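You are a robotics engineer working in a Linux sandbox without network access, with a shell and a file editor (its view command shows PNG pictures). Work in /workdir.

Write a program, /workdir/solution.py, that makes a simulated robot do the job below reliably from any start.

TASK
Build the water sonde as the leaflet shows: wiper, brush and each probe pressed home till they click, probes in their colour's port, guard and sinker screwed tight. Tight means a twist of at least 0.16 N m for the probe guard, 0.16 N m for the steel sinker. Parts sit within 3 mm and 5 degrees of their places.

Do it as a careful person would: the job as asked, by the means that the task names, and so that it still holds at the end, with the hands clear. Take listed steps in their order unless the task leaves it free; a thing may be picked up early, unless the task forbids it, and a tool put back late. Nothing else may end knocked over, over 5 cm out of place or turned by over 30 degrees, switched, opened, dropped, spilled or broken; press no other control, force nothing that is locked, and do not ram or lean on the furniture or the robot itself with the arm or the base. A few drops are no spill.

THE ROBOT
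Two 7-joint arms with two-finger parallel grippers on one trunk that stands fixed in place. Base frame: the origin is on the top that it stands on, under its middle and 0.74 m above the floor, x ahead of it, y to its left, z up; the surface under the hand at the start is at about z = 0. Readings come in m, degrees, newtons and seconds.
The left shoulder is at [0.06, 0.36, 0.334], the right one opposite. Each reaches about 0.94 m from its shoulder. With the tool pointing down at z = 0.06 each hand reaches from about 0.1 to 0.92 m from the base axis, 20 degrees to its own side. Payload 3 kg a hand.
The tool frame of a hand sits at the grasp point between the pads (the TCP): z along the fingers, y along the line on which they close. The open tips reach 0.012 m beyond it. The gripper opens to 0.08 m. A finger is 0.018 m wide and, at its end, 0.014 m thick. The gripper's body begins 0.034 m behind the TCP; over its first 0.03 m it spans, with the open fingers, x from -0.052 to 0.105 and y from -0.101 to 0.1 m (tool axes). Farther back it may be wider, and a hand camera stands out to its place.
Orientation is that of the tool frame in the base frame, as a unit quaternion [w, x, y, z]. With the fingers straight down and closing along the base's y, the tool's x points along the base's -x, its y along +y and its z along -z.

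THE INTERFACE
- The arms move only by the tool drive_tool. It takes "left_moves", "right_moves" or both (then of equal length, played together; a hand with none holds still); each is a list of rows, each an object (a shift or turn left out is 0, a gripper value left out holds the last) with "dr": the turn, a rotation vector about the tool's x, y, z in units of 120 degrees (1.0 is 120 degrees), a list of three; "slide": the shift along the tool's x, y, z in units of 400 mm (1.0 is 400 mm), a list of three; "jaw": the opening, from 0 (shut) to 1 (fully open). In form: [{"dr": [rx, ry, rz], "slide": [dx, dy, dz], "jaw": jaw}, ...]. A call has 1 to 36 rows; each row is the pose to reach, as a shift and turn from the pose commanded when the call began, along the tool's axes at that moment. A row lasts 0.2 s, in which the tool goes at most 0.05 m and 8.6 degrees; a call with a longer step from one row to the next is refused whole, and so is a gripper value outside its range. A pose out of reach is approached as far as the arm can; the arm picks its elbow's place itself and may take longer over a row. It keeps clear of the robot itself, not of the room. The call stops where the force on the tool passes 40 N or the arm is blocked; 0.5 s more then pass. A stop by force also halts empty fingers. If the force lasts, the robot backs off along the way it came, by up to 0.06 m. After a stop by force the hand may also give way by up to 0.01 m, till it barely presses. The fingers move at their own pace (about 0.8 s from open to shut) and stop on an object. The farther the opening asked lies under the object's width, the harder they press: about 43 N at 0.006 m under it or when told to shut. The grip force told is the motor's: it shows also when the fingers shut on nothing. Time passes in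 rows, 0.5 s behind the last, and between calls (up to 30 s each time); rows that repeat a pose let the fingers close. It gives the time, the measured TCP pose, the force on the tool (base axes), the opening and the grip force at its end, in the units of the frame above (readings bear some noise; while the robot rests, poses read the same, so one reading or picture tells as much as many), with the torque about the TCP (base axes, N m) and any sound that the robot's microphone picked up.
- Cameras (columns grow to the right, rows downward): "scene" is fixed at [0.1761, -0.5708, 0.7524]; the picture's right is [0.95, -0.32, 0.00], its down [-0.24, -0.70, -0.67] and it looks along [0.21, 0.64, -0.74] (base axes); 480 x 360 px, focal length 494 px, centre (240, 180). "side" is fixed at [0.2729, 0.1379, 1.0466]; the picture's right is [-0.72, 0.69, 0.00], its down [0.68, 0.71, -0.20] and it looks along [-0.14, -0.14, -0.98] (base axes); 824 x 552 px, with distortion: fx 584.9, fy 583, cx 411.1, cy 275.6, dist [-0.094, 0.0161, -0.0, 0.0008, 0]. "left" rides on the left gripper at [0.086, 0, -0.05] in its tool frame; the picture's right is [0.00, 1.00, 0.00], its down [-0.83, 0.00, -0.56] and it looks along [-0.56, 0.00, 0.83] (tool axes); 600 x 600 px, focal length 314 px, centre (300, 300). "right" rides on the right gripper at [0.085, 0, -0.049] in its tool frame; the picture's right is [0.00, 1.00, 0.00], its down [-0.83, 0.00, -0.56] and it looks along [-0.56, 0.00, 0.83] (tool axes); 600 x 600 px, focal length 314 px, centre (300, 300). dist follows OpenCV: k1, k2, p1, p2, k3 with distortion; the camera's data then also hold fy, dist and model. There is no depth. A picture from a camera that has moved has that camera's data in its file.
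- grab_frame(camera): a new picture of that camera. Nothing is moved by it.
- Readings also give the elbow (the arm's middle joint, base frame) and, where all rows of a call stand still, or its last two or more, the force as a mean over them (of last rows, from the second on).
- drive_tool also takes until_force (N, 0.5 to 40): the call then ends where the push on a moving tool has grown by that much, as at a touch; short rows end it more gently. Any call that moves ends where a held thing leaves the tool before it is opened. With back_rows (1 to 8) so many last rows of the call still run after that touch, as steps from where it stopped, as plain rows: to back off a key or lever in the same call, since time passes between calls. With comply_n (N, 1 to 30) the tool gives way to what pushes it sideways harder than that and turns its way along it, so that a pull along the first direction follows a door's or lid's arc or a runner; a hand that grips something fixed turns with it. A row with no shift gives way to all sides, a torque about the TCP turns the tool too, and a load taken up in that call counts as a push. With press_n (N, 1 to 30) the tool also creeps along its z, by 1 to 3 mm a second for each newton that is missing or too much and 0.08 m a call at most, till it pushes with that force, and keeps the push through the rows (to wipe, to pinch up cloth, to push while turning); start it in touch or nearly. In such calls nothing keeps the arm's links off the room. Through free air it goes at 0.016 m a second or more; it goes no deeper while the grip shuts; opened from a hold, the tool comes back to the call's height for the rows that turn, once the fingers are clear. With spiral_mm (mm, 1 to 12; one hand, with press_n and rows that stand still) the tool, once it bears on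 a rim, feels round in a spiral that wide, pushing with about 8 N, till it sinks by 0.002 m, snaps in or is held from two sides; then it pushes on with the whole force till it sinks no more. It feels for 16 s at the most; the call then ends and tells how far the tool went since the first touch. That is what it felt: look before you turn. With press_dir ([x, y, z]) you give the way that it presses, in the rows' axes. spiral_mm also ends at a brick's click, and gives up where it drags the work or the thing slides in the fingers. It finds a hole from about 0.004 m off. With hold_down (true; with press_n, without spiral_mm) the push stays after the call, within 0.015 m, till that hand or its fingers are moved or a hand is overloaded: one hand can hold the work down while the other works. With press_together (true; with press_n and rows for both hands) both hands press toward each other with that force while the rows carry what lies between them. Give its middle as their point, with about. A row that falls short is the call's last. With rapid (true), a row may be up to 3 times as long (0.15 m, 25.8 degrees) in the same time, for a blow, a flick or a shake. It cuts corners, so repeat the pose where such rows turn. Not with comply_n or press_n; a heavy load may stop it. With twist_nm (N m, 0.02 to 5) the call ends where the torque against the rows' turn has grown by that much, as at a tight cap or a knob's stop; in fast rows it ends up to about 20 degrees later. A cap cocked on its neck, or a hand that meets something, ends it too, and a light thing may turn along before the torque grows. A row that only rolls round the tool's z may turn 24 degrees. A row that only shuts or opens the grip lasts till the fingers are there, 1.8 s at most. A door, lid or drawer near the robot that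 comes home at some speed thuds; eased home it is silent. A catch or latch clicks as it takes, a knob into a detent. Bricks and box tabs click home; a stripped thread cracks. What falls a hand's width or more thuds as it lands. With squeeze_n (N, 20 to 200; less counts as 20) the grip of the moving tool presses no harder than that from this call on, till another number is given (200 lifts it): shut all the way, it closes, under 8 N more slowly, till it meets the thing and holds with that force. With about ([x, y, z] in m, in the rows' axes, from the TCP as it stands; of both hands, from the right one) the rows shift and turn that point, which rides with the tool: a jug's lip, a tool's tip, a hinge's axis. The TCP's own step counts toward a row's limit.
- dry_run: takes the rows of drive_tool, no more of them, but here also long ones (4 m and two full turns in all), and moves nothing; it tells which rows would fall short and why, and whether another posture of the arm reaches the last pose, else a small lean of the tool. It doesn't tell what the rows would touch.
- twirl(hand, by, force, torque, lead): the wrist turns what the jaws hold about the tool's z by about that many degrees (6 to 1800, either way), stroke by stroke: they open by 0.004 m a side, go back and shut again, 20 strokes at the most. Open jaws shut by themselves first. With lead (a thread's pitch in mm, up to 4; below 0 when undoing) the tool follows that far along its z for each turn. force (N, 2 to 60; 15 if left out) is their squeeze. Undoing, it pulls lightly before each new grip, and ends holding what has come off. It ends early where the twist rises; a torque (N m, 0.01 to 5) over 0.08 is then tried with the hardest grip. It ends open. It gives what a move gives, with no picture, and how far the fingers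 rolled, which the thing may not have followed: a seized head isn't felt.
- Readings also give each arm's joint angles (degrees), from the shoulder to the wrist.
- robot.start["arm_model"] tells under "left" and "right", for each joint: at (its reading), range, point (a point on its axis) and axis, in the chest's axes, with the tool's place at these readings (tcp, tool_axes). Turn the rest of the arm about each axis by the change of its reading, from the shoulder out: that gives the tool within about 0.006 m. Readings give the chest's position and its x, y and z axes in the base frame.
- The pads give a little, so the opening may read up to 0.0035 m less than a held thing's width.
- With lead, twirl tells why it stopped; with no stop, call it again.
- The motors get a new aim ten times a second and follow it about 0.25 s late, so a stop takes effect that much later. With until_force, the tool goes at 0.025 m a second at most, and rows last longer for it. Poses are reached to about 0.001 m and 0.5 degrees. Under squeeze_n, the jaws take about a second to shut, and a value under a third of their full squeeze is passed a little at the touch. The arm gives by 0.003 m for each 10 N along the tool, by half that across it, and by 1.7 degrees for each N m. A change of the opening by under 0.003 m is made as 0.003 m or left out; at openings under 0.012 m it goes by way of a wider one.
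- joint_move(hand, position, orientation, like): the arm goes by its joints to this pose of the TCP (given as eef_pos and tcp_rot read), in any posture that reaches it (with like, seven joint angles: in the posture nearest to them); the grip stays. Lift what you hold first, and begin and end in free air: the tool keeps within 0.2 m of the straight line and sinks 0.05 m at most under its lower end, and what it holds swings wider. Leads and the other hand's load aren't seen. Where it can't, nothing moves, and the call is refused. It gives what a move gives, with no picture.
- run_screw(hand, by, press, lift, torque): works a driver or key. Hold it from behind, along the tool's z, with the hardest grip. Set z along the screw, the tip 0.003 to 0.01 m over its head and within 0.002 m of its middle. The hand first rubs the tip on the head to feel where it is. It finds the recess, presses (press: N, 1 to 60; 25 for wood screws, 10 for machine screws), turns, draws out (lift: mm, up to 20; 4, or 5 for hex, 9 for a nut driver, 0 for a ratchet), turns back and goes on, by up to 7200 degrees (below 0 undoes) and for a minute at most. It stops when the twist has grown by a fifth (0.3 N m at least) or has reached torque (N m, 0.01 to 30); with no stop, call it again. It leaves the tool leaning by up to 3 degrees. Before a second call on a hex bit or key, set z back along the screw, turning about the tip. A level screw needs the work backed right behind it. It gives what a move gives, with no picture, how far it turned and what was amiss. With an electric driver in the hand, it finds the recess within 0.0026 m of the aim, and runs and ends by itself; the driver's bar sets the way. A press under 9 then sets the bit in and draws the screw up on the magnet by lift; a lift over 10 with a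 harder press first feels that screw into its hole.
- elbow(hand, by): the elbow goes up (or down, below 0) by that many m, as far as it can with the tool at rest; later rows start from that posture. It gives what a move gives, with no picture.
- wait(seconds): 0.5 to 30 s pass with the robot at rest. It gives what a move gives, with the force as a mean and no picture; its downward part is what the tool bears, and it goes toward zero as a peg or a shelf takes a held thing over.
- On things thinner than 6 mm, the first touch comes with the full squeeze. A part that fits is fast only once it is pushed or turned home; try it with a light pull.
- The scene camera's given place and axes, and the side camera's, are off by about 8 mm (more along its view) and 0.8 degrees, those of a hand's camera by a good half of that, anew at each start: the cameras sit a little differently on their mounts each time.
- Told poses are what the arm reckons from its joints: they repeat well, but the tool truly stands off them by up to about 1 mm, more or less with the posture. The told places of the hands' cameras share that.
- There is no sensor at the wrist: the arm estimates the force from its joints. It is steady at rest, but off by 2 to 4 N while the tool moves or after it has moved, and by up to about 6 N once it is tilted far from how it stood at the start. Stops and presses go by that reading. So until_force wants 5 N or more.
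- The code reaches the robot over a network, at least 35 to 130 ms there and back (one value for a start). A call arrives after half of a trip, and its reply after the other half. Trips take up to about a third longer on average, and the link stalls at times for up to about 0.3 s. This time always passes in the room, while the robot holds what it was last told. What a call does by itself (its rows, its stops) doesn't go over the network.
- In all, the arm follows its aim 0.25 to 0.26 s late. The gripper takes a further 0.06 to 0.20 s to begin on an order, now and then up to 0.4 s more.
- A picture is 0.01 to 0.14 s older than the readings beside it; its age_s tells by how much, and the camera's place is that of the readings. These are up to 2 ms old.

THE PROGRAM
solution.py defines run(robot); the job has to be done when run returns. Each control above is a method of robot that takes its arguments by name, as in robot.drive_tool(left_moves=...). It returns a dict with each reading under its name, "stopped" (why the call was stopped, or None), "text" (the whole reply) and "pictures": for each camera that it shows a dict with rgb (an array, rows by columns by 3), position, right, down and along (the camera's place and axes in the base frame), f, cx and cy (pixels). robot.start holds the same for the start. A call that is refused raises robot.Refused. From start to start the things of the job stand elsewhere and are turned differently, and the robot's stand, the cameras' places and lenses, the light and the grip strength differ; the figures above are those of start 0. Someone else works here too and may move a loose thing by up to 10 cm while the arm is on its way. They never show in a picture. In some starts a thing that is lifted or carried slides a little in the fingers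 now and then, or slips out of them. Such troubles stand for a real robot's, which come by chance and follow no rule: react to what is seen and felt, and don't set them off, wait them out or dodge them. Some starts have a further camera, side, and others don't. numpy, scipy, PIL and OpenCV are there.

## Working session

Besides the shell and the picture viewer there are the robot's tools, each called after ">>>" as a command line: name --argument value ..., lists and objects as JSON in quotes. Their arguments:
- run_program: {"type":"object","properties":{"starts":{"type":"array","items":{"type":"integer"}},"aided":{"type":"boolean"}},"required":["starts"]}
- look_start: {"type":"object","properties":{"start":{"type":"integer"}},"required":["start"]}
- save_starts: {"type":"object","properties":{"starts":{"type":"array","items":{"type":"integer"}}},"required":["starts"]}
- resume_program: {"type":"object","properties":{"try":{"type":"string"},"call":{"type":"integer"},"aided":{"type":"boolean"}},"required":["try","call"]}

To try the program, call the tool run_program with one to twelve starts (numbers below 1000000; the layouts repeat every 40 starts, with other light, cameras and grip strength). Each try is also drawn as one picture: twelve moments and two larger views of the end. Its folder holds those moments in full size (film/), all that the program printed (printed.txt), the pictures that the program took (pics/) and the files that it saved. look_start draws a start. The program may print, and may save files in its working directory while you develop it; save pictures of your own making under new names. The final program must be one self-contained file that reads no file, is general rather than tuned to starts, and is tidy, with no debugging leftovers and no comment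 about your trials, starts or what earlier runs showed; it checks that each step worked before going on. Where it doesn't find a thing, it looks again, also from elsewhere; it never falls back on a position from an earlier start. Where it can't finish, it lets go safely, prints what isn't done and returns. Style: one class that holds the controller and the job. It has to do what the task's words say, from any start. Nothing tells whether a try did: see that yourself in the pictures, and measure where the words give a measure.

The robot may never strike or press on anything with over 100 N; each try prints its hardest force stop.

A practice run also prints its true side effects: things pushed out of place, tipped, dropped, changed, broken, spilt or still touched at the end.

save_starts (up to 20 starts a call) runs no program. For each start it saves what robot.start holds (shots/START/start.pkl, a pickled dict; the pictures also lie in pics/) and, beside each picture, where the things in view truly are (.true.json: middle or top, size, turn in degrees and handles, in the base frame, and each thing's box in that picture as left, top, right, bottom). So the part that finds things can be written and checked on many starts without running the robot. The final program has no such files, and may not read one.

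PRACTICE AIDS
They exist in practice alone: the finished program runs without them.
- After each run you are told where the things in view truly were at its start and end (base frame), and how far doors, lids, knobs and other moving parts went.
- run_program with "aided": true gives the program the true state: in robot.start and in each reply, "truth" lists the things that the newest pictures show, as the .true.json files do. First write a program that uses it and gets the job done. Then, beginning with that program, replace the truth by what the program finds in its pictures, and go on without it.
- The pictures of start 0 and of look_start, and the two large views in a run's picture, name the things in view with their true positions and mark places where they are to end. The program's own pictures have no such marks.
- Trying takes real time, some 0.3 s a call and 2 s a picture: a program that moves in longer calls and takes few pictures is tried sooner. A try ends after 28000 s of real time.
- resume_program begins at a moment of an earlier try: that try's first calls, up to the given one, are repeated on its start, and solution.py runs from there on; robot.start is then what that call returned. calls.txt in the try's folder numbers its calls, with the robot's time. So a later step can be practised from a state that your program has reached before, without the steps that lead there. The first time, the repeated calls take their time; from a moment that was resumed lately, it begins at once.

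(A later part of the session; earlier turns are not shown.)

View /tmp/m.png

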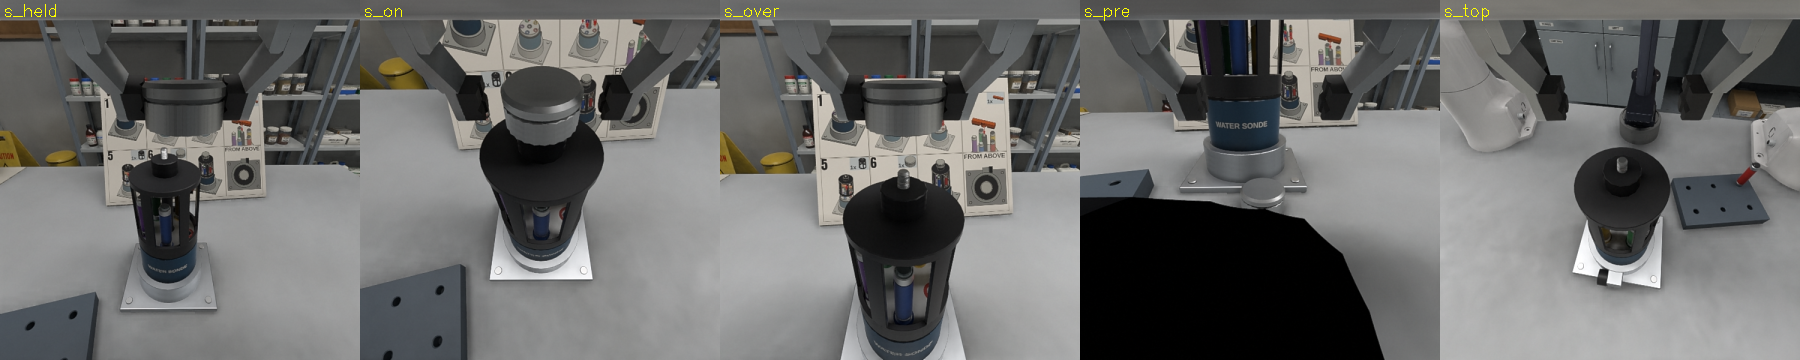

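```bash
cd /workdir; ls; ls dev runs; cat dev/base.py; cat dev/kin.py
```

```text
dev
mont.py
pics
runs
shots
solution.py
start0
tab.py
dev:
ba.py
base.py
crop.py
ex1.py
ex2.py
ex3.py
ex4.py
ex5.py
ex6.py
ex7.py
grid.py
kin.py
ov.py

runs:
002_start1
004_start0
005_start0
006_start0
007_start0
008_start0
009_start0
010_start0
011_start0
import numpy as np, cv2, pickle, json
from scipy.spatial.transform import Rotation as Rot
def q2R(q): return Rot.from_quat([q[1],q[2],q[3],q[0]]).as_matrix()
def R2q(R):
    q=Rot.from_matrix(R).as_quat(); return [float(q[3]),float(q[0]),float(q[1]),float(q[2])]
def rot(axis,deg):
    a=np.array(axis,float); return Rot.from_rotvec(a/np.linalg.norm(a)*np.radians(deg)).as_matrix()
DOWN=np.diag([-1.,1,-1])
def down(yaw=0,pitch=0): return rot([0,0,1],yaw)@rot([0,1,0],-pitch)@DOWN
CAM=np.array([0.0855,0,-0.0495]); ALONG=np.array([-0.562,0,0.827])
class B:
    def __init__(s,robot):
        s.r=robot; s.last=robot.start; s.n=0
        s.cmd={h:(np.array(s.last[h+'_eef_pos']),q2R(s.last[h+'_tcp_rot'])) for h in('left','right')}
    def pose(s,h): return np.array(s.last[h+'_eef_pos']),q2R(s.last[h+'_tcp_rot'])
    def sync(s,h): s.cmd[h]=s.pose(h)
    def rows(s,h,p,R,step=0.04,ang=8,jaw=None,hold=0):
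        p0,R0=s.cmd[h]; d=R0.T@(np.array(p)-p0); rv=Rot.from_matrix(R0.T@R).as_rotvec()
        n=max(1,int(np.ceil(max(np.linalg.norm(d)/step,np.degrees(np.linalg.norm(rv))/ang))))
        out=[]
        for k in list(range(1,n+1))+[n]*hold:
            r={'dr':(np.degrees(rv)*k/n/120).tolist(),'slide':(d*k/n/0.4).tolist()}
            if jaw is not None: r['jaw']=jaw
            out.append(r)
        return out
    def move(s,h,p,R,step=0.04,ang=8,jaw=None,hold=0,**kw):
        rows=s.rows(h,p,R,step,ang,jaw,hold)
        if len(rows)>36:
            p0,R0=s.cmd[h]; rv=Rot.from_matrix(R0.T@R).as_rotvec()
            s.move(h,(p0+p)/2,R0@Rot.from_rotvec(rv/2).as_matrix(),step,ang,jaw,0,**kw)
            if s.last['stopped']: return s.last
            return s.move(h,p,R,step,ang,jaw,hold,**kw)
        s.last=s.r.drive_tool(**{h+'_moves':rows},**kw)
        s.cmd[h]=(np.array(p,float),R)
        if s.last['stopped'] or 'press_n' in kw or 'comply_n' in kw: s.sync(h)
        return s.last
    def view(s,h,target,dist,yaw=0,pitch=0):
        R=down(yaw,pitch); p=np.array(target)-dist*(R@ALONG)-R@CAM
        return p,R
    def pic(s,cam,name=None):
        r=s.r.grab_frame(camera=cam); pc=r['pictures'][cam]
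        if name: pickle.dump({'pic':pc,'truth':r.get('truth'),'state':{k:v for k,v in s.last.items() if k not in('pictures','arm_model')}},open(name+'.pkl','wb')); cv2.imwrite(name+'.png',pc['rgb'][...,::-1])
        return pc
    def show(s,tag,h):
        l=s.last; print(tag,'t',l['time'],'p',l[h+'_eef_pos'],'F',l[h+'_force'],'T',l[h+'_wrist_torque'],'gap',l[h+'_finger_gap'],'gf',l[h+'_grasp_force'],'q',l[h+'_joint angles'],'stop',l['stopped'])
def log(b,tag,h):
    l=b.last; known=('time','left_','right_','chest','left j','right j','stops so')
    extra=[x[:260] for x in l['text'].split('\n') if not x.startswith(known)]
    print(f"{tag:6s} t{l['time']} p{l[h+'_eef_pos']} F{l[h+'_force']} T{l[h+'_wrist_torque']} gap{l[h+'_finger_gap']} gf{l[h+'_grasp_force']}",*extra)
def thing(b,name,cam='side'):
    for t in b.r.grab_frame(camera=cam)['truth']:
        if t['name']==name: return t
def tr(b,name):
    for t in b.last.get('truth') or []:
        if t['name']==name: return {k:t[k] for k in('centre','yaw','tilt','foot_top_z')}
SH={'left':np.array([0.06,0.36,0.334]),'right':np.array([0.06,-0.36,0.334])}
SG={'left':np.array([-1,1,-1,1,-1,1,-1.]),'right':np.ones(7)}
LIM=np.array([[-164.0,164.0],[-99.0,99.0],[-164.0,164.0],[6.0,174.0],[-164.0,164.0],[-33.0,179.0],[-209.0,119.0]])
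UP=np.array([0.0825,0,0.316]); FO=np.array([-0.0825,0,0.384]); TO=np.array([-0.088,0,0.207])
def Rz(a):
    a=np.asarray(a,float); c,s=np.cos(a),np.sin(a); M=np.zeros(a.shape+(3,3)); M[...,0,0]=c;M[...,1,1]=c;M[...,0,1]=-s;M[...,1,0]=s;M[...,2,2]=1; return M
def Ry(a):
    a=np.asarray(a,float); c,s=np.cos(a),np.sin(a); M=np.zeros(a.shape+(3,3)); M[...,0,0]=c;M[...,2,2]=c;M[...,0,2]=s;M[...,2,0]=-s;M[...,1,1]=1; return M
def fk(h,q):
    q=np.radians(np.atleast_2d(q)*SG[h])
    R3=Rz(q[:,0])@Ry(q[:,1])@Rz(q[:,2]); E=SH[h]+R3@UP; R4=R3@Ry(q[:,3]); W=E+R4@FO; R6=R4@Rz(q[:,4])@Ry(q[:,5])
    return E,W,W+R6@TO,R6@Rz(q[:,6])
def ik(h,p,R,step=3):
    q7=np.radians(np.arange(LIM[6,0],LIM[6,1],step))*SG[h][6]
    R6=R@Rz(-q7); v=p-R6@TO-SH[h]; d2=(v**2).sum(1)
    c=(d2-UP@UP-FO@FO)/(2*np.linalg.norm(UP)*np.linalg.norm(FO))
    with np.errstate(invalid='ignore'):
        q4=np.arccos(c)+np.arctan2(UP[0],UP[2])-np.arctan2(FO[0],FO[2])
        v4=Ry(-q4)@UP+FO; v6=np.einsum('nji,nj->ni',R6,v)
        sp=np.arccos(v4[:,2]/np.hypot(v6[:,0],v6[:,2]))
    out=[]
    for sg in(1,-1):
        q6=sg*sp-np.arctan2(v6[:,0],v6[:,2]); w=np.einsum('nij,nj->ni',Ry(q6),v6)
        q5=np.arctan2(0*q6,v4[:,0])-np.arctan2(w[:,1],w[:,0])
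        R3=R6@Ry(-q6)@Rz(-q5)@Ry(-q4)
        for s2 in(1,-1):
            q=np.stack([np.arctan2(s2*R3[:,1,2],s2*R3[:,0,2]),s2*np.arccos(np.clip(R3[:,2,2],-1,1)),np.arctan2(s2*R3[:,2,1],-s2*R3[:,2,0]),q4,q5,q6,q7],1)
            q=np.degrees(q)*SG[h]; mid=LIM.mean(1); out.append((q-mid+180)%360-180+mid)
    q=np.vstack(out); q=q[np.isfinite(q).all(1)]
    return q[((q>LIM[:,0])&(q<LIM[:,1])).all(1)]
def best(h,p,R,margin=6):
    q=ik(h,np.array(p,float),R)
    if not len(q): return None
    m=np.minimum(q-LIM[:,0],LIM[:,1]-q)
    E=fk(h,q)[0]
    cost=(np.clip(25-m,0,None)**2).sum(1)/100+(q[:,2]/60)**2+(q[:,4]/90)**2-3*E[:,2]
    cost[m.min(1)<margin]+=100
    return q[cost.argmin()]
def jm(b,h,p,R,q=None):
    q=best(h,p,R) if q is None else q
    b.last=b.r.joint_move(hand=h,position=[float(x) for x in p],orientation=R2q(R),like=[float(x) for x in q]); b.cmd[h]=(np.array(p,float),R)
    if b.last['stopped']: b.sync(h)
    return q
```

```bash
cd /workdir; cat dev/ba.py; cat dev/ex7.py; cat tab.py; python tab.py
```

```text
import sys,glob; sys.path.insert(0,'/workdir/dev')
from base import *
from scipy.optimize import least_squares
np.set_printoptions(precision=4,suppress=True,linewidth=200)
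HUE={'red':0,'yellow':47,'green':135,'blue':218,'purple':275}
def cam(pc,x=np.zeros(6)):
    R=np.stack([pc['right'],pc['down'],pc['along']],1); u,_,vt=np.linalg.svd(R); R=u@vt
    return pc['position']+R@x[:3],R@Rot.from_rotvec(x[3:]).as_matrix()
def proj(pc,P,x=np.zeros(6)):
    c,R=cam(pc,x); v=(np.asarray(P)-c)@R
    return v[...,:2]/v[...,2:]*pc['f']+[pc['cx']-.5,pc['cy']-.5]
def back(pc,uv,z,x=np.zeros(6)):
    c,R=cam(pc,x); uv=np.asarray(uv,float); d=np.concatenate([(uv-[pc['cx']-.5,pc['cy']-.5])/pc['f'],np.ones(uv.shape[:-1]+(1,))],-1)@R.T
    return c+d*((z-c[2])/d[...,2:])
def rect(pc,c,half,res,x=np.zeros(6),img=None):
    g=np.arange(-half,half+res/2,res); X,Y=np.meshgrid(g,g)
    uv=proj(pc,np.stack([c[0]+X,c[1]+Y,c[2]+0*X],-1),x).astype(np.float32)
    return cv2.remap(pc['rgb'] if img is None else img,uv[...,0],uv[...,1],cv2.INTER_LINEAR),X,Y
def rings(pc,c):
    rgb=pc['rgb'].astype(np.float32); w=np.median(rgb[250:].reshape(-1,3),0) if 0 else np.median(rgb[:450].reshape(-1,3)/rgb[:450].reshape(-1,3).mean(1,keepdims=True).clip(1),0)
    im,X,Y=rect(pc,c,0.055,0.00025,img=rgb/w)
    hsv=cv2.cvtColor(im/255,cv2.COLOR_RGB2HSV); ch=im.max(2)-im.min(2); out={}
    for n,h in HUE.items():
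        m=(abs((hsv[...,0]-h+180)%360-180)<20)&(ch>18)&(hsv[...,1]>0.2)
        k=cv2.filter2D(m.astype(np.float32),-1,(np.hypot(*np.mgrid[-32:33,-32:33])<32).astype(np.float32)*np.where(np.hypot(*np.mgrid[-32:33,-32:33])>19,1,-1).astype(np.float32))
        j,i=np.unravel_index(k.argmax(),k.shape); cx,cy=i,j
        for it in range(3):
            a=np.linspace(0,2*np.pi,48,endpoint=False); r=np.arange(12,42,0.5)
            pr=cv2.remap(cv2.GaussianBlur(ch,(0,0),1),(cx+np.cos(a)[:,None]*r).astype(np.float32),(cy+np.sin(a)[:,None]*r).astype(np.float32),cv2.INTER_LINEAR)
            pk=pr[:,18:36].max(1,keepdims=True); wv=np.clip(pr/pk-0.3,0,0.5); rm=(wv*r).sum(1)/wv.sum(1)
            A=np.stack([np.cos(a),np.sin(a),np.ones_like(a)],1); s=np.linalg.lstsq(A,rm,rcond=None)[0]; cx+=s[0]; cy+=s[1]
        P=[c[0]-0.055+cx*0.00025,c[1]-0.055+cy*0.00025,c[2]]
        out[n]=(proj(pc,P),s[2]*0.25,np.std(rm-A@s)*0.25,np.median(hsv[...,0][m&(np.hypot(X-P[0]+c[0],Y-P[1]+c[1])<0.008)]))
    return out
if __name__=='__main__':
  for h in('right','left'):
    ds=[pickle.load(open(f,'rb')) for f in sorted(glob.glob(f'runs/006_start0/c{h}*.pkl'))]
    c=np.array([0.298,-0.001,0.098]); 
    for rep in range(2):
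      obs=[rings(d['pic'],c) for d in ds]
      def res(v):
        P=np.c_[v[7:].reshape(5,2),np.full(5,v[6])]
        return np.concatenate([(proj(d['pic'],P,v[:6])-[o[n][0] for n in HUE]).ravel() for d,o in zip(ds,obs)]+[v[:3]/0.005*0.5,v[3:6]/0.01*0.5])
      v0=np.r_[np.zeros(6),c[2],np.tile(c[:2],5)]; r=least_squares(res,v0,x_scale=0.001); v=r.x
      P=v[7:].reshape(5,2); c=np.r_[P.mean(0),v[6]]
    print(h,'t mm',v[:3]*1e3,'r deg',np.degrees(v[3:6]),'c',c,'rad',np.linalg.norm(P-c[:2],axis=1),'ang',np.degrees(np.arctan2(*(P-c[:2]).T[::-1])))
    print('sd',np.sqrt(np.diag(np.linalg.inv(r.jac.T@r.jac)))[:7]*0.5e3)
    e=r.fun[:-6].reshape(-1,5,2); print('mean err per view',e.mean(1).round(2).tolist(),'within',(e-e.mean(1,keepdims=True)).std())
    print({n:np.round(np.mean([o[n][1:] for o in obs],0),2) for n in HUE})
    np.save(f'/tmp/cal0_{h}.npy',v[:6])
def run(robot):
    b=B(robot); np.set_printoptions(precision=4,suppress=True,linewidth=200); h='left'
    S=np.array([0.2898,-0.0003,0.105])
    def tw(name,**k):
        b.last=robot.twirl(hand=h,**k); log(b,'twirl',h); t=thing(b,name,h); print(t and (t['centre'],t['yaw'],t['tilt']),b.last[h+'_joint angles']); b.sync(h)
    def probe(name,n):
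        p,R=b.cmd[h]; b.move(h,p,R,jaw=0,squeeze_n=200); log(b,'shut',h)
        for k in range(1,n+1):
            b.move(h,p,R@rot([0,0,1],k*1.0),hold=1); print(k,b.last[h+'_wrist_torque'][2],b.last[h+'_joint angles'][6],b.last.get('heard'),end=' | ')
            if abs(b.last[h+'_wrist_torque'][2])>0.7: break
        t=thing(b,name,h); print(t and (t['centre'],t['yaw'],t['tilt']))
    for k in range(3):
        tw('probe guard',by=900,force=20,torque=0.25,lead=2)
        if b.last['fingers rolled']<890: break
    probe('probe guard',6)
    p,R=b.cmd[h]; b.move(h,p,R,jaw=0.8); b.move(h,p+[0,0,0.07],R); b.pic(h,'s_top')
    R=down(0,25); c=np.array([0.207,-0.021,0.016]); jm(b,h,[0.17,-0.02,0.3],down(0,10)); b.move(h,c-0.1*R[:,2],R); log(b,'hov',h); b.pic(h,'s_pre'); c[:2]=thing(b,'steel sinker',h)['centre'][:2]; print(c)
    b.move(h,c-0.03*R[:,2],R); b.move(h,c,R,step=0.01,until_force=8); log(b,'at',h); b.move(h,c,R,jaw=0); log(b,'shut',h)
    b.move(h,c-0.05*R[:,2],R); b.move(h,[0.2,-0.02,0.29],R); log(b,'up',h); b.pic(h,'s_held'); g=np.array([S[0],S[1],0.016+0.225]); b.move(h,g+[0,0,0.03],R); b.pic(h,'s_over')
    b.move(h,g-[0,0,0.02],R,step=0.003,until_force=6); log(b,'touch',h); print(thing(b,'steel sinker',h))
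    p,R=b.cmd[h]; b.move(h,p,R,jaw=0.8); print(thing(b,'steel sinker',h)); b.move(h,p+[0,0,0.01],down(0)); b.move(h,p,down(0)); b.pic(h,'s_on')
import json,glob,pickle
import numpy as np
for s in range(40):
    th={}
    for f in glob.glob(f'shots/{s}/pics/*.true.json'):
        for t in json.load(open(f))['things']: th[t['name']]=t
    d=pickle.load(open(f'shots/{s}/start.pkl','rb'))
    print(s, 'L',d['left_eef_pos'],'R',d['right_eef_pos'], list(d['pictures']), d['pictures']['scene']['position'])
    print('    ', '; '.join(f"{n.split()[-1] if 'probe' not in n.split()[-1] else n.split()[0][:4]} {t['centre'][0]:.3f},{t['centre'][1]:.3f},{t['centre'][2]:.3f} y{t['yaw']:.0f} t{t['tilt']}" for n,t in sorted(th.items()) if n in ('wiper motor','wiper brush','probe guard','steel sinker','leaflet','probe block','sonde')))
names=set()
for f in glob.glob(f'shots/*/pics/*.true.json'):
    for t in json.load(open(f))['things']: names.add((t['name'],tuple(t['size'])))
for n in sorted(names): print(n)
0 L [0.4727, 0.3528, 0.3412] R [0.5695, -0.0378, 0.3528] ['scene', 'right', 'left', 'side'] [ 0.1761 -0.5708  0.7524]
     leaflet 0.585,-0.033,0.133 y-85 t0; guard 0.354,-0.145,0.043 y-6 t90; sinker 0.207,-0.021,0.011 y79 t0; brush 0.186,-0.161,0.008 y125 t0; motor 0.170,0.113,0.052 y-76 t0
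1 L [0.4629, 0.2249, 0.307] R [0.4775, -0.1928, 0.3246] ['scene', 'right', 'left', 'side'] [ 0.4862 -0.613   0.8097]
     leaflet 0.510,0.127,0.133 y-86 t0; block 0.190,0.142,0.011 y-60 t0; guard 0.450,-0.244,0.043 y-127 t90; sinker 0.248,-0.133,0.011 y33 t0; brush 0.132,-0.220,0.008 y-68 t0; motor 0.193,0.086,0.052 y-60 t0
2 L [0.5547, 0.0762, 0.3452] R [0.5116, -0.4474, 0.3551] ['scene', 'right', 'left', 'side'] [ 0.9829 -0.1836  0.6741]
     leaflet 0.598,-0.118,0.133 y-90 t0; guard 0.453,-0.049,0.043 y28 t90; sinker 0.285,-0.263,0.011 y-150 t0; brush 0.367,-0.378,0.008 y-130 t0; motor 0.134,0.088,0.052 y-112 t0
3 L [0.4747, 0.2699, 0.3201] R [0.6185, -0.2298, 0.3916] ['scene', 'right', 'left', 'side'] [ 0.0709 -0.6972  0.6859]
     leaflet 0.605,-0.030,0.133 y-88 t0; block 0.278,0.160,0.011 y-56 t0; guard 0.310,-0.117,0.043 y71 t90; sinker 0.418,-0.256,0.011 y-75 t0; brush 0.411,-0.022,0.008 y171 t0; motor 0.285,0.105,0.052 y-56 t0
4 L [0.4592, 0.2934, 0.3462] R [0.5443, -0.2102, 0.319] ['scene', 'right', 'left', 'side'] [0.0675 0.7298 0.6096]
     leaflet 0.511,0.035,0.133 y-97 t0; block 0.288,0.239,0.011 y-88 t0; guard 0.185,-0.171,0.043 y20 t90; sinker 0.376,-0.227,0.011 y84 t0; brush 0.292,-0.291,0.008 y155 t0; motor 0.265,0.188,0.052 y-88 t0
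5 L [0.5222, 0.316, 0.3895] R [0.5564, -0.0649, 0.3093] ['scene', 'right', 'left', 'side'] [ 0.4828 -0.5353  0.8572]
     leaflet 0.552,0.097,0.133 y-85 t0; guard 0.239,-0.182,0.043 y-26 t90; sinker 0.419,-0.259,0.011 y99 t0; brush 0.385,0.193,0.008 y69 t0; motor 0.220,0.108,0.052 y-72 t0
6 L [0.6215, 0.2816, 0.3226] R [0.617, -0.2336, 0.3375] ['scene', 'right', 'left', 'side'] [-0.1098 -0.0323  0.8774]
     leaflet 0.527,0.017,0.133 y-99 t0; guard 0.223,-0.332,0.043 y-3 t90; sinker 0.135,-0.025,0.011 y33 t0; brush 0.323,-0.185,0.008 y162 t0; motor 0.259,0.100,0.052 y-110 t0
7 L [0.5987, 0.2467, 0.3752] R [0.5041, -0.2967, 0.3885] ['scene', 'right', 'left', 'side'] [-0.2457  0.3784  0.8884]
     leaflet 0.577,-0.067,0.133 y-85 t0; guard 0.413,-0.393,0.043 y-99 t90; sinker 0.199,-0.170,0.011 y120 t0; brush 0.333,0.088,0.008 y81 t0; motor 0.171,-0.014,0.052 y-67 t0
8 L [0.5087, 0.344, 0.2961] R [0.5564, -0.0621, 0.3401] ['scene', 'right', 'left', 'side'] [ 0.3009 -0.6294  0.7705]
     leaflet 0.541,0.047,0.133 y-88 t0; guard 0.144,-0.006,0.043 y-147 t90; sinker 0.493,-0.222,0.011 y-131 t0; brush 0.327,-0.225,0.008 y-29 t0; motor 0.199,0.227,0.052 y-120 t0
9 L [0.5216, -0.0175, 0.3731] R [0.3754, -0.4422, 0.3739] ['scene', 'right', 'left', 'side'] [ 0.0391 -1.1355  0.6885]
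     leaflet 0.604,-0.550,0.133 y-90 t0; block 0.279,-0.349,0.011 y-74 t0; guard 0.403,-0.688,0.043 y-82 t90; sinker 0.248,-0.694,0.011 y115 t0; brush 0.383,-0.382,0.008 y-70 t0; motor 0.269,-0.404,0.052 y-74 t0
10 L [0.4274, 0.4096, 0.3575] R [0.4825, -0.0494, 0.3583] ['scene', 'right', 'left', 'side'] [ 1.2332 -0.2627  0.9419]
     leaflet 0.483,0.201,0.133 y-80 t0; guard 0.318,-0.115,0.043 y161 t90; sinker 0.193,-0.217,0.011 y64 t0; brush 0.480,-0.291,0.008 y-146 t0; motor 0.177,0.249,0.052 y-120 t0
11 L [0.5087, 0.4785, 0.3813] R [0.4825, -0.0493, 0.3738] ['scene', 'right', 'left', 'side'] [0.2689 0.7253 0.8738]
     leaflet 0.604,0.740,0.133 y-90 t0; guard 0.216,-0.179,0.043 y156 t90; sinker 0.483,-0.193,0.011 y-15 t0; brush 0.440,0.070,0.008 y-120 t0; motor 0.335,0.214,0.052 y-114 t0
12 L [0.5159, 0.4564, 0.3454] R [0.5854, 0.0074, 0.3092] ['scene', 'right', 'left', 'side'] [0.7315 0.4393 0.902 ]
     leaflet 0.562,0.137,0.133 y-81 t0; guard 0.367,-0.187,0.043 y121 t90; sinker 0.215,-0.268,0.011 y-81 t0; brush 0.381,-0.021,0.008 y0 t0; motor 0.233,0.211,0.052 y-92 t0
13 L [0.4997, 0.45, 0.3313] R [0.5148, -0.107, 0.3408] ['scene', 'right', 'left', 'side'] [-0.338  -0.2541  0.8687]
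     leaflet 0.604,0.740,0.133 y-90 t0; guard 0.171,-0.215,0.043 y-23 t90; sinker 0.198,-0.026,0.011 y47 t0; brush 0.372,-0.103,0.008 y94 t0; motor 0.151,0.118,0.052 y-118 t0
14 L [0.5507, -0.0985, 0.3125] R [0.4292, -0.5171, 0.3355] ['scene', 'right', 'left', 'side'] [-0.0545 -0.9674  0.7697]
     leaflet 0.604,0.190,0.133 y-90 t0; block 0.334,-0.356,0.011 y-100 t0; guard 0.231,-0.670,0.043 y52 t90; sinker 0.413,-0.667,0.011 y-64 t0; brush 0.433,-0.386,0.008 y67 t0; motor 0.301,-0.401,0.052 y-100 t0
15 L [0.498, 0.4511, 0.3199] R [0.6431, 0.0128, 0.3413] ['scene', 'right', 'left', 'side'] [ 0.7177 -0.3988  0.7802]
     leaflet 0.609,0.013,0.133 y-89 t0; guard 0.238,-0.190,0.043 y122 t90; sinker 0.441,-0.195,0.011 y169 t0; brush 0.422,0.165,0.008 y-144 t0; motor 0.160,0.164,0.052 y-109 t0
16 L [0.5571, 0.4191, 0.2875] R [0.5678, -0.0588, 0.3471] ['scene', 'right', 'left', 'side'] [ 0.1674 -0.6849  0.6159]
     leaflet 0.604,0.740,0.133 y-90 t0; guard 0.320,-0.170,0.043 y40 t90; sinker 0.195,-0.246,0.011 y168 t0; brush 0.414,0.053,0.008 y-155 t0; motor 0.371,0.162,0.052 y-74 t0
17 L [0.5039, 0.1968, 0.3751] R [0.5601, -0.2156, 0.3356] ['scene', 'right', 'left', 'side'] [ 0.3021 -0.7222  0.644 ]
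     leaflet 0.511,0.105,0.133 y-76 t0; block 0.249,0.194,0.011 y-68 t0; guard 0.218,-0.135,0.043 y-52 t90; sinker 0.526,-0.181,0.011 y99 t0; brush 0.414,-0.239,0.008 y-171 t0; motor 0.245,0.138,0.052 y-68 t0
18 L [0.4525, 0.2996, 0.3364] R [0.563, -0.1101, 0.3481] ['scene', 'right', 'left', 'side'] [ 0.5293 -0.4631  0.8411]
     leaflet 0.589,-0.005,0.133 y-89 t0; block 0.273,0.240,0.011 y-102 t0; guard 0.254,-0.135,0.043 y-65 t90; sinker 0.364,-0.272,0.011 y-179 t0; brush 0.400,0.022,0.008 y126 t0; motor 0.238,0.196,0.052 y-102 t0
19 L [0.4777, 0.357, 0.3334] R [0.5908, -0.1103, 0.379] ['scene', 'right', 'left', 'side'] [0.1878 0.7107 0.7279]
     leaflet 0.552,0.103,0.133 y-82 t0; guard 0.142,-0.094,0.043 y-85 t90; sinker 0.423,-0.287,0.011 y-17 t0; brush 0.174,0.080,0.008 y34 t0; motor 0.271,0.109,0.052 y-93 t0
20 L [0.6172, 0.2386, 0.3444] R [0.5373, -0.2725, 0.3004] ['scene', 'right', 'left', 'side'] [-0.1272  0.3343  0.8854]
     leaflet 0.561,0.007,0.133 y-83 t0; guard 0.571,-0.336,0.043 y142 t90; sinker 0.292,-0.229,0.011 y87 t0; brush 0.397,-0.261,0.008 y-26 t0; motor 0.241,0.125,0.052 y-126 t0
21 L [0.5567, 0.4101, 0.3164] R [0.5375, -0.0313, 0.2998] ['scene', 'right', 'left', 'side'] [ 0.0774 -0.6498  0.6253]
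     leaflet 0.604,0.740,0.133 y-90 t0; guard 0.435,-0.070,0.043 y21 t90; sinker 0.456,-0.208,0.011 y104 t0; brush 0.434,0.142,0.008 y25 t0; motor 0.285,0.148,0.052 y-79 t0
22 L [0.5906, 0.3172, 0.3777] R [0.5014, -0.1213, 0.363] ['scene', 'right', 'left', 'side'] [ 0.0024 -0.5888  0.7339]
     leaflet 0.604,-0.038,0.133 y-91 t0; block 0.404,0.126,0.011 y-93 t0; guard 0.394,-0.123,0.043 y-1 t90; sinker 0.231,-0.128,0.011 y1 t0; brush 0.208,-0.013,0.008 y107 t0; motor 0.377,0.077,0.052 y-93 t0
23 L [0.6025, 0.3114, 0.3597] R [0.6437, -0.1581, 0.3686] ['scene', 'right', 'left', 'side'] [ 0.5856 -0.5396  0.8067]
     leaflet 0.549,0.018,0.133 y-92 t0; guard 0.111,-0.169,0.043 y135 t90; sinker 0.361,-0.181,0.011 y40 t0; brush 0.352,-0.053,0.008 y61 t0; motor 0.252,0.100,0.052 y-69 t0
24 L [0.5642, 0.3963, 0.3671] R [0.4791, -0.0742, 0.363] ['scene', 'right', 'left', 'side'] [-0.2329 -0.3043  0.8294]
     leaflet 0.604,0.740,0.133 y-90 t0; guard 0.193,0.096,0.043 y92 t90; sinker 0.310,-0.096,0.011 y133 t0; brush 0.520,-0.253,0.008 y133 t0; motor 0.305,0.205,0.052 y-81 t0
25 L [0.5905, 0.2155, 0.3452] R [0.6061, -0.1746, 0.381] ['scene', 'right', 'left', 'side'] [ 0.6872 -0.5722  0.7568]
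     leaflet 0.597,-0.080,0.133 y-87 t0; guard 0.182,-0.124,0.043 y-1 t90; sinker 0.424,0.028,0.011 y-122 t0; brush 0.364,-0.272,0.008 y126 t0; motor 0.227,0.093,0.052 y-89 t0
26 L [0.4521, 0.3305, 0.3025] R [0.6232, -0.039, 0.3476] ['scene', 'right', 'left', 'side'] [ 0.7457 -0.4493  0.696 ]
     leaflet 0.515,-0.113,0.133 y-94 t0; guard 0.188,-0.020,0.043 y-1 t90; sinker 0.196,-0.226,0.011 y65 t0; brush 0.453,0.176,0.008 y37 t0; motor 0.184,0.095,0.052 y-84 t0
27 L [0.6742, 0.1676, 0.3905] R [0.5545, -0.2652, 0.3835] ['scene', 'right', 'left', 'side'] [ 0.4782 -0.7089  0.8822]
     leaflet 0.610,0.007,0.133 y-89 t0; guard 0.428,-0.189,0.043 y-13 t90; sinker 0.356,-0.345,0.011 y-132 t0; brush 0.268,-0.197,0.008 y-61 t0; motor 0.162,0.091,0.052 y-71 t0
28 L [0.602, 0.3392, 0.3445] R [0.524, -0.1099, 0.3927] ['scene', 'right', 'left', 'side'] [1.0006 0.0297 0.7757]
     leaflet 0.604,0.018,0.133 y-91 t0; guard 0.376,-0.124,0.043 y-69 t90; sinker 0.137,-0.178,0.011 y67 t0; brush 0.455,-0.288,0.008 y87 t0; motor 0.159,0.217,0.052 y-127 t0
29 L [0.5754, 0.3337, 0.3761] R [0.5573, -0.1635, 0.3072] ['scene', 'right', 'left', 'side'] [ 0.5316 -0.9916  1.0667]
     leaflet 0.604,0.640,0.133 y-90 t0; guard 0.296,-0.352,0.043 y-57 t90; sinker 0.127,-0.088,0.011 y-85 t0; brush 0.395,-0.026,0.008 y-74 t0; motor 0.223,0.043,0.052 y-122 t0
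30 L [0.6248, 0.3034, 0.3466] R [0.6162, -0.139, 0.3915] ['scene', 'right', 'left', 'side'] [ 0.3404 -0.727   0.771 ]
     leaflet 0.612,0.012,0.133 y-89 t0; guard 0.405,0.152,0.043 y68 t90; sinker 0.182,-0.283,0.011 y-18 t0; brush 0.302,-0.155,0.008 y18 t0; motor 0.190,0.165,0.052 y-113 t0
31 L [0.4892, 0.3307, 0.3141] R [0.6067, -0.1646, 0.2906] ['scene', 'right', 'left', 'side'] [ 0.2592 -0.7062  0.7519]
     leaflet 0.591,-0.041,0.133 y-87 t0; guard 0.337,-0.351,0.043 y-104 t90; sinker 0.155,-0.140,0.011 y174 t0; brush 0.307,-0.119,0.008 y176 t0; motor 0.236,0.126,0.052 y-91 t0
32 L [0.4728, 0.4774, 0.2876] R [0.5207, -0.0295, 0.3426] ['scene', 'right', 'left', 'side'] [ 0.5728 -0.5839  0.6561]
     leaflet 0.589,-0.092,0.133 y-93 t0; guard 0.406,0.013,0.043 y7 t90; sinker 0.358,-0.231,0.011 y-78 t0; brush 0.345,0.248,0.008 y-163 t0; motor 0.203,0.107,0.052 y-87 t0
33 L [0.4843, 0.0311, 0.3734] R [0.4747, -0.4027, 0.3192] ['scene', 'right', 'left', 'side'] [-0.1959  0.3438  0.905 ]
     leaflet 0.494,0.028,0.133 y-88 t0; guard 0.269,-0.240,0.043 y130 t90; sinker 0.470,-0.389,0.011 y-104 t0; brush 0.371,-0.271,0.008 y-91 t0; motor 0.160,0.065,0.052 y-58 t0
34 L [0.5548, 0.2859, 0.3705] R [0.6049, -0.1787, 0.3749] ['scene', 'right', 'left', 'side'] [0.2471 0.6292 0.8126]
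     leaflet 0.604,0.000,0.133 y-90 t0; guard 0.411,0.096,0.043 y169 t90; sinker 0.267,-0.165,0.011 y-50 t0; brush 0.357,-0.264,0.008 y-75 t0; motor 0.228,0.147,0.052 y-67 t0
35 L [0.5887, 0.3614, 0.3122] R [0.6403, -0.177, 0.3676] ['scene', 'right', 'left', 'side'] [ 0.5983 -0.6216  0.8116]
     leaflet 0.604,0.740,0.133 y-90 t0; guard 0.100,-0.180,0.043 y-43 t90; sinker 0.394,-0.118,0.011 y-128 t0; brush 0.433,-0.334,0.008 y50 t0; motor 0.227,0.158,0.052 y-96 t0
36 L [0.5322, 0.2902, 0.3781] R [0.5447, -0.2085, 0.3694] ['scene', 'right', 'left', 'side'] [ 0.2219 -0.6696  0.7882]
     leaflet 0.548,0.087,0.133 y-83 t0; block 0.307,0.164,0.011 y-73 t0; guard 0.333,-0.171,0.043 y30 t90; sinker 0.168,-0.235,0.011 y74 t0; brush 0.120,-0.090,0.008 y-138 t0; motor 0.298,0.109,0.052 y-73 t0
37 L [0.5083, 0.339, 0.3657] R [0.5773, -0.1339, 0.2894] ['scene', 'right', 'left', 'side'] [0.3953 0.6455 0.7745]
     leaflet 0.579,0.010,0.133 y-86 t0; block 0.324,0.166,0.011 y-117 t0; guard 0.203,-0.124,0.043 y144 t90; sinker 0.322,-0.217,0.011 y-80 t0; brush 0.391,-0.090,0.008 y145 t0; motor 0.279,0.132,0.052 y-117 t0
38 L [0.4954, 0.4824, 0.3702] R [0.5937, 0.0222, 0.338] ['scene', 'right', 'left', 'side'] [0.0576 0.7588 0.7989]
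     leaflet 0.599,0.091,0.133 y-90 t0; guard 0.400,-0.039,0.043 y139 t90; sinker 0.284,-0.083,0.011 y86 t0; brush 0.255,-0.292,0.008 y54 t0; motor 0.205,0.270,0.052 y-125 t0
39 L [0.4987, 0.2761, 0.3566] R [0.5853, -0.1628, 0.3315] ['scene', 'right', 'left', 'side'] [ 0.1163 -1.1165  0.8149]
     leaflet 0.588,0.025,0.133 y-92 t0; guard 0.264,-0.183,0.043 y58 t90; sinker 0.371,-0.345,0.011 y135 t0; brush 0.394,0.117,0.008 y-108 t0; motor 0.163,0.103,0.052 y-73 t0
('acidity probe', (0.014, 0.014, 0.074))
('bleed knob', (0.026, 0.026, 0.019))
('cartridge block', (0.18, 0.095, 0.018))
('conductivity probe', (0.014, 0.014, 0.074))
('extraction cartridge', (0.021, 0.021, 0.075))
('flow valve', (0.017, 0.017, 0.031))
('leaflet', (0.42, 0.193, 0.265))
('nitrate probe', (0.014, 0.014, 0.074))
('oxygen probe', (0.014, 0.014, 0.074))
('probe block', (0.15, 0.1, 0.022))
('probe guard', (0.085, 0.085, 0.131))
('steel sinker', (0.042, 0.042, 0.022))
('turbidity probe', (0.014, 0.014, 0.074))
('vacuum gauge', (0.044, 0.044, 0.033))
('wiper brush', (0.068, 0.015, 0.015))
('wiper motor', (0.015, 0.015, 0.084))
```

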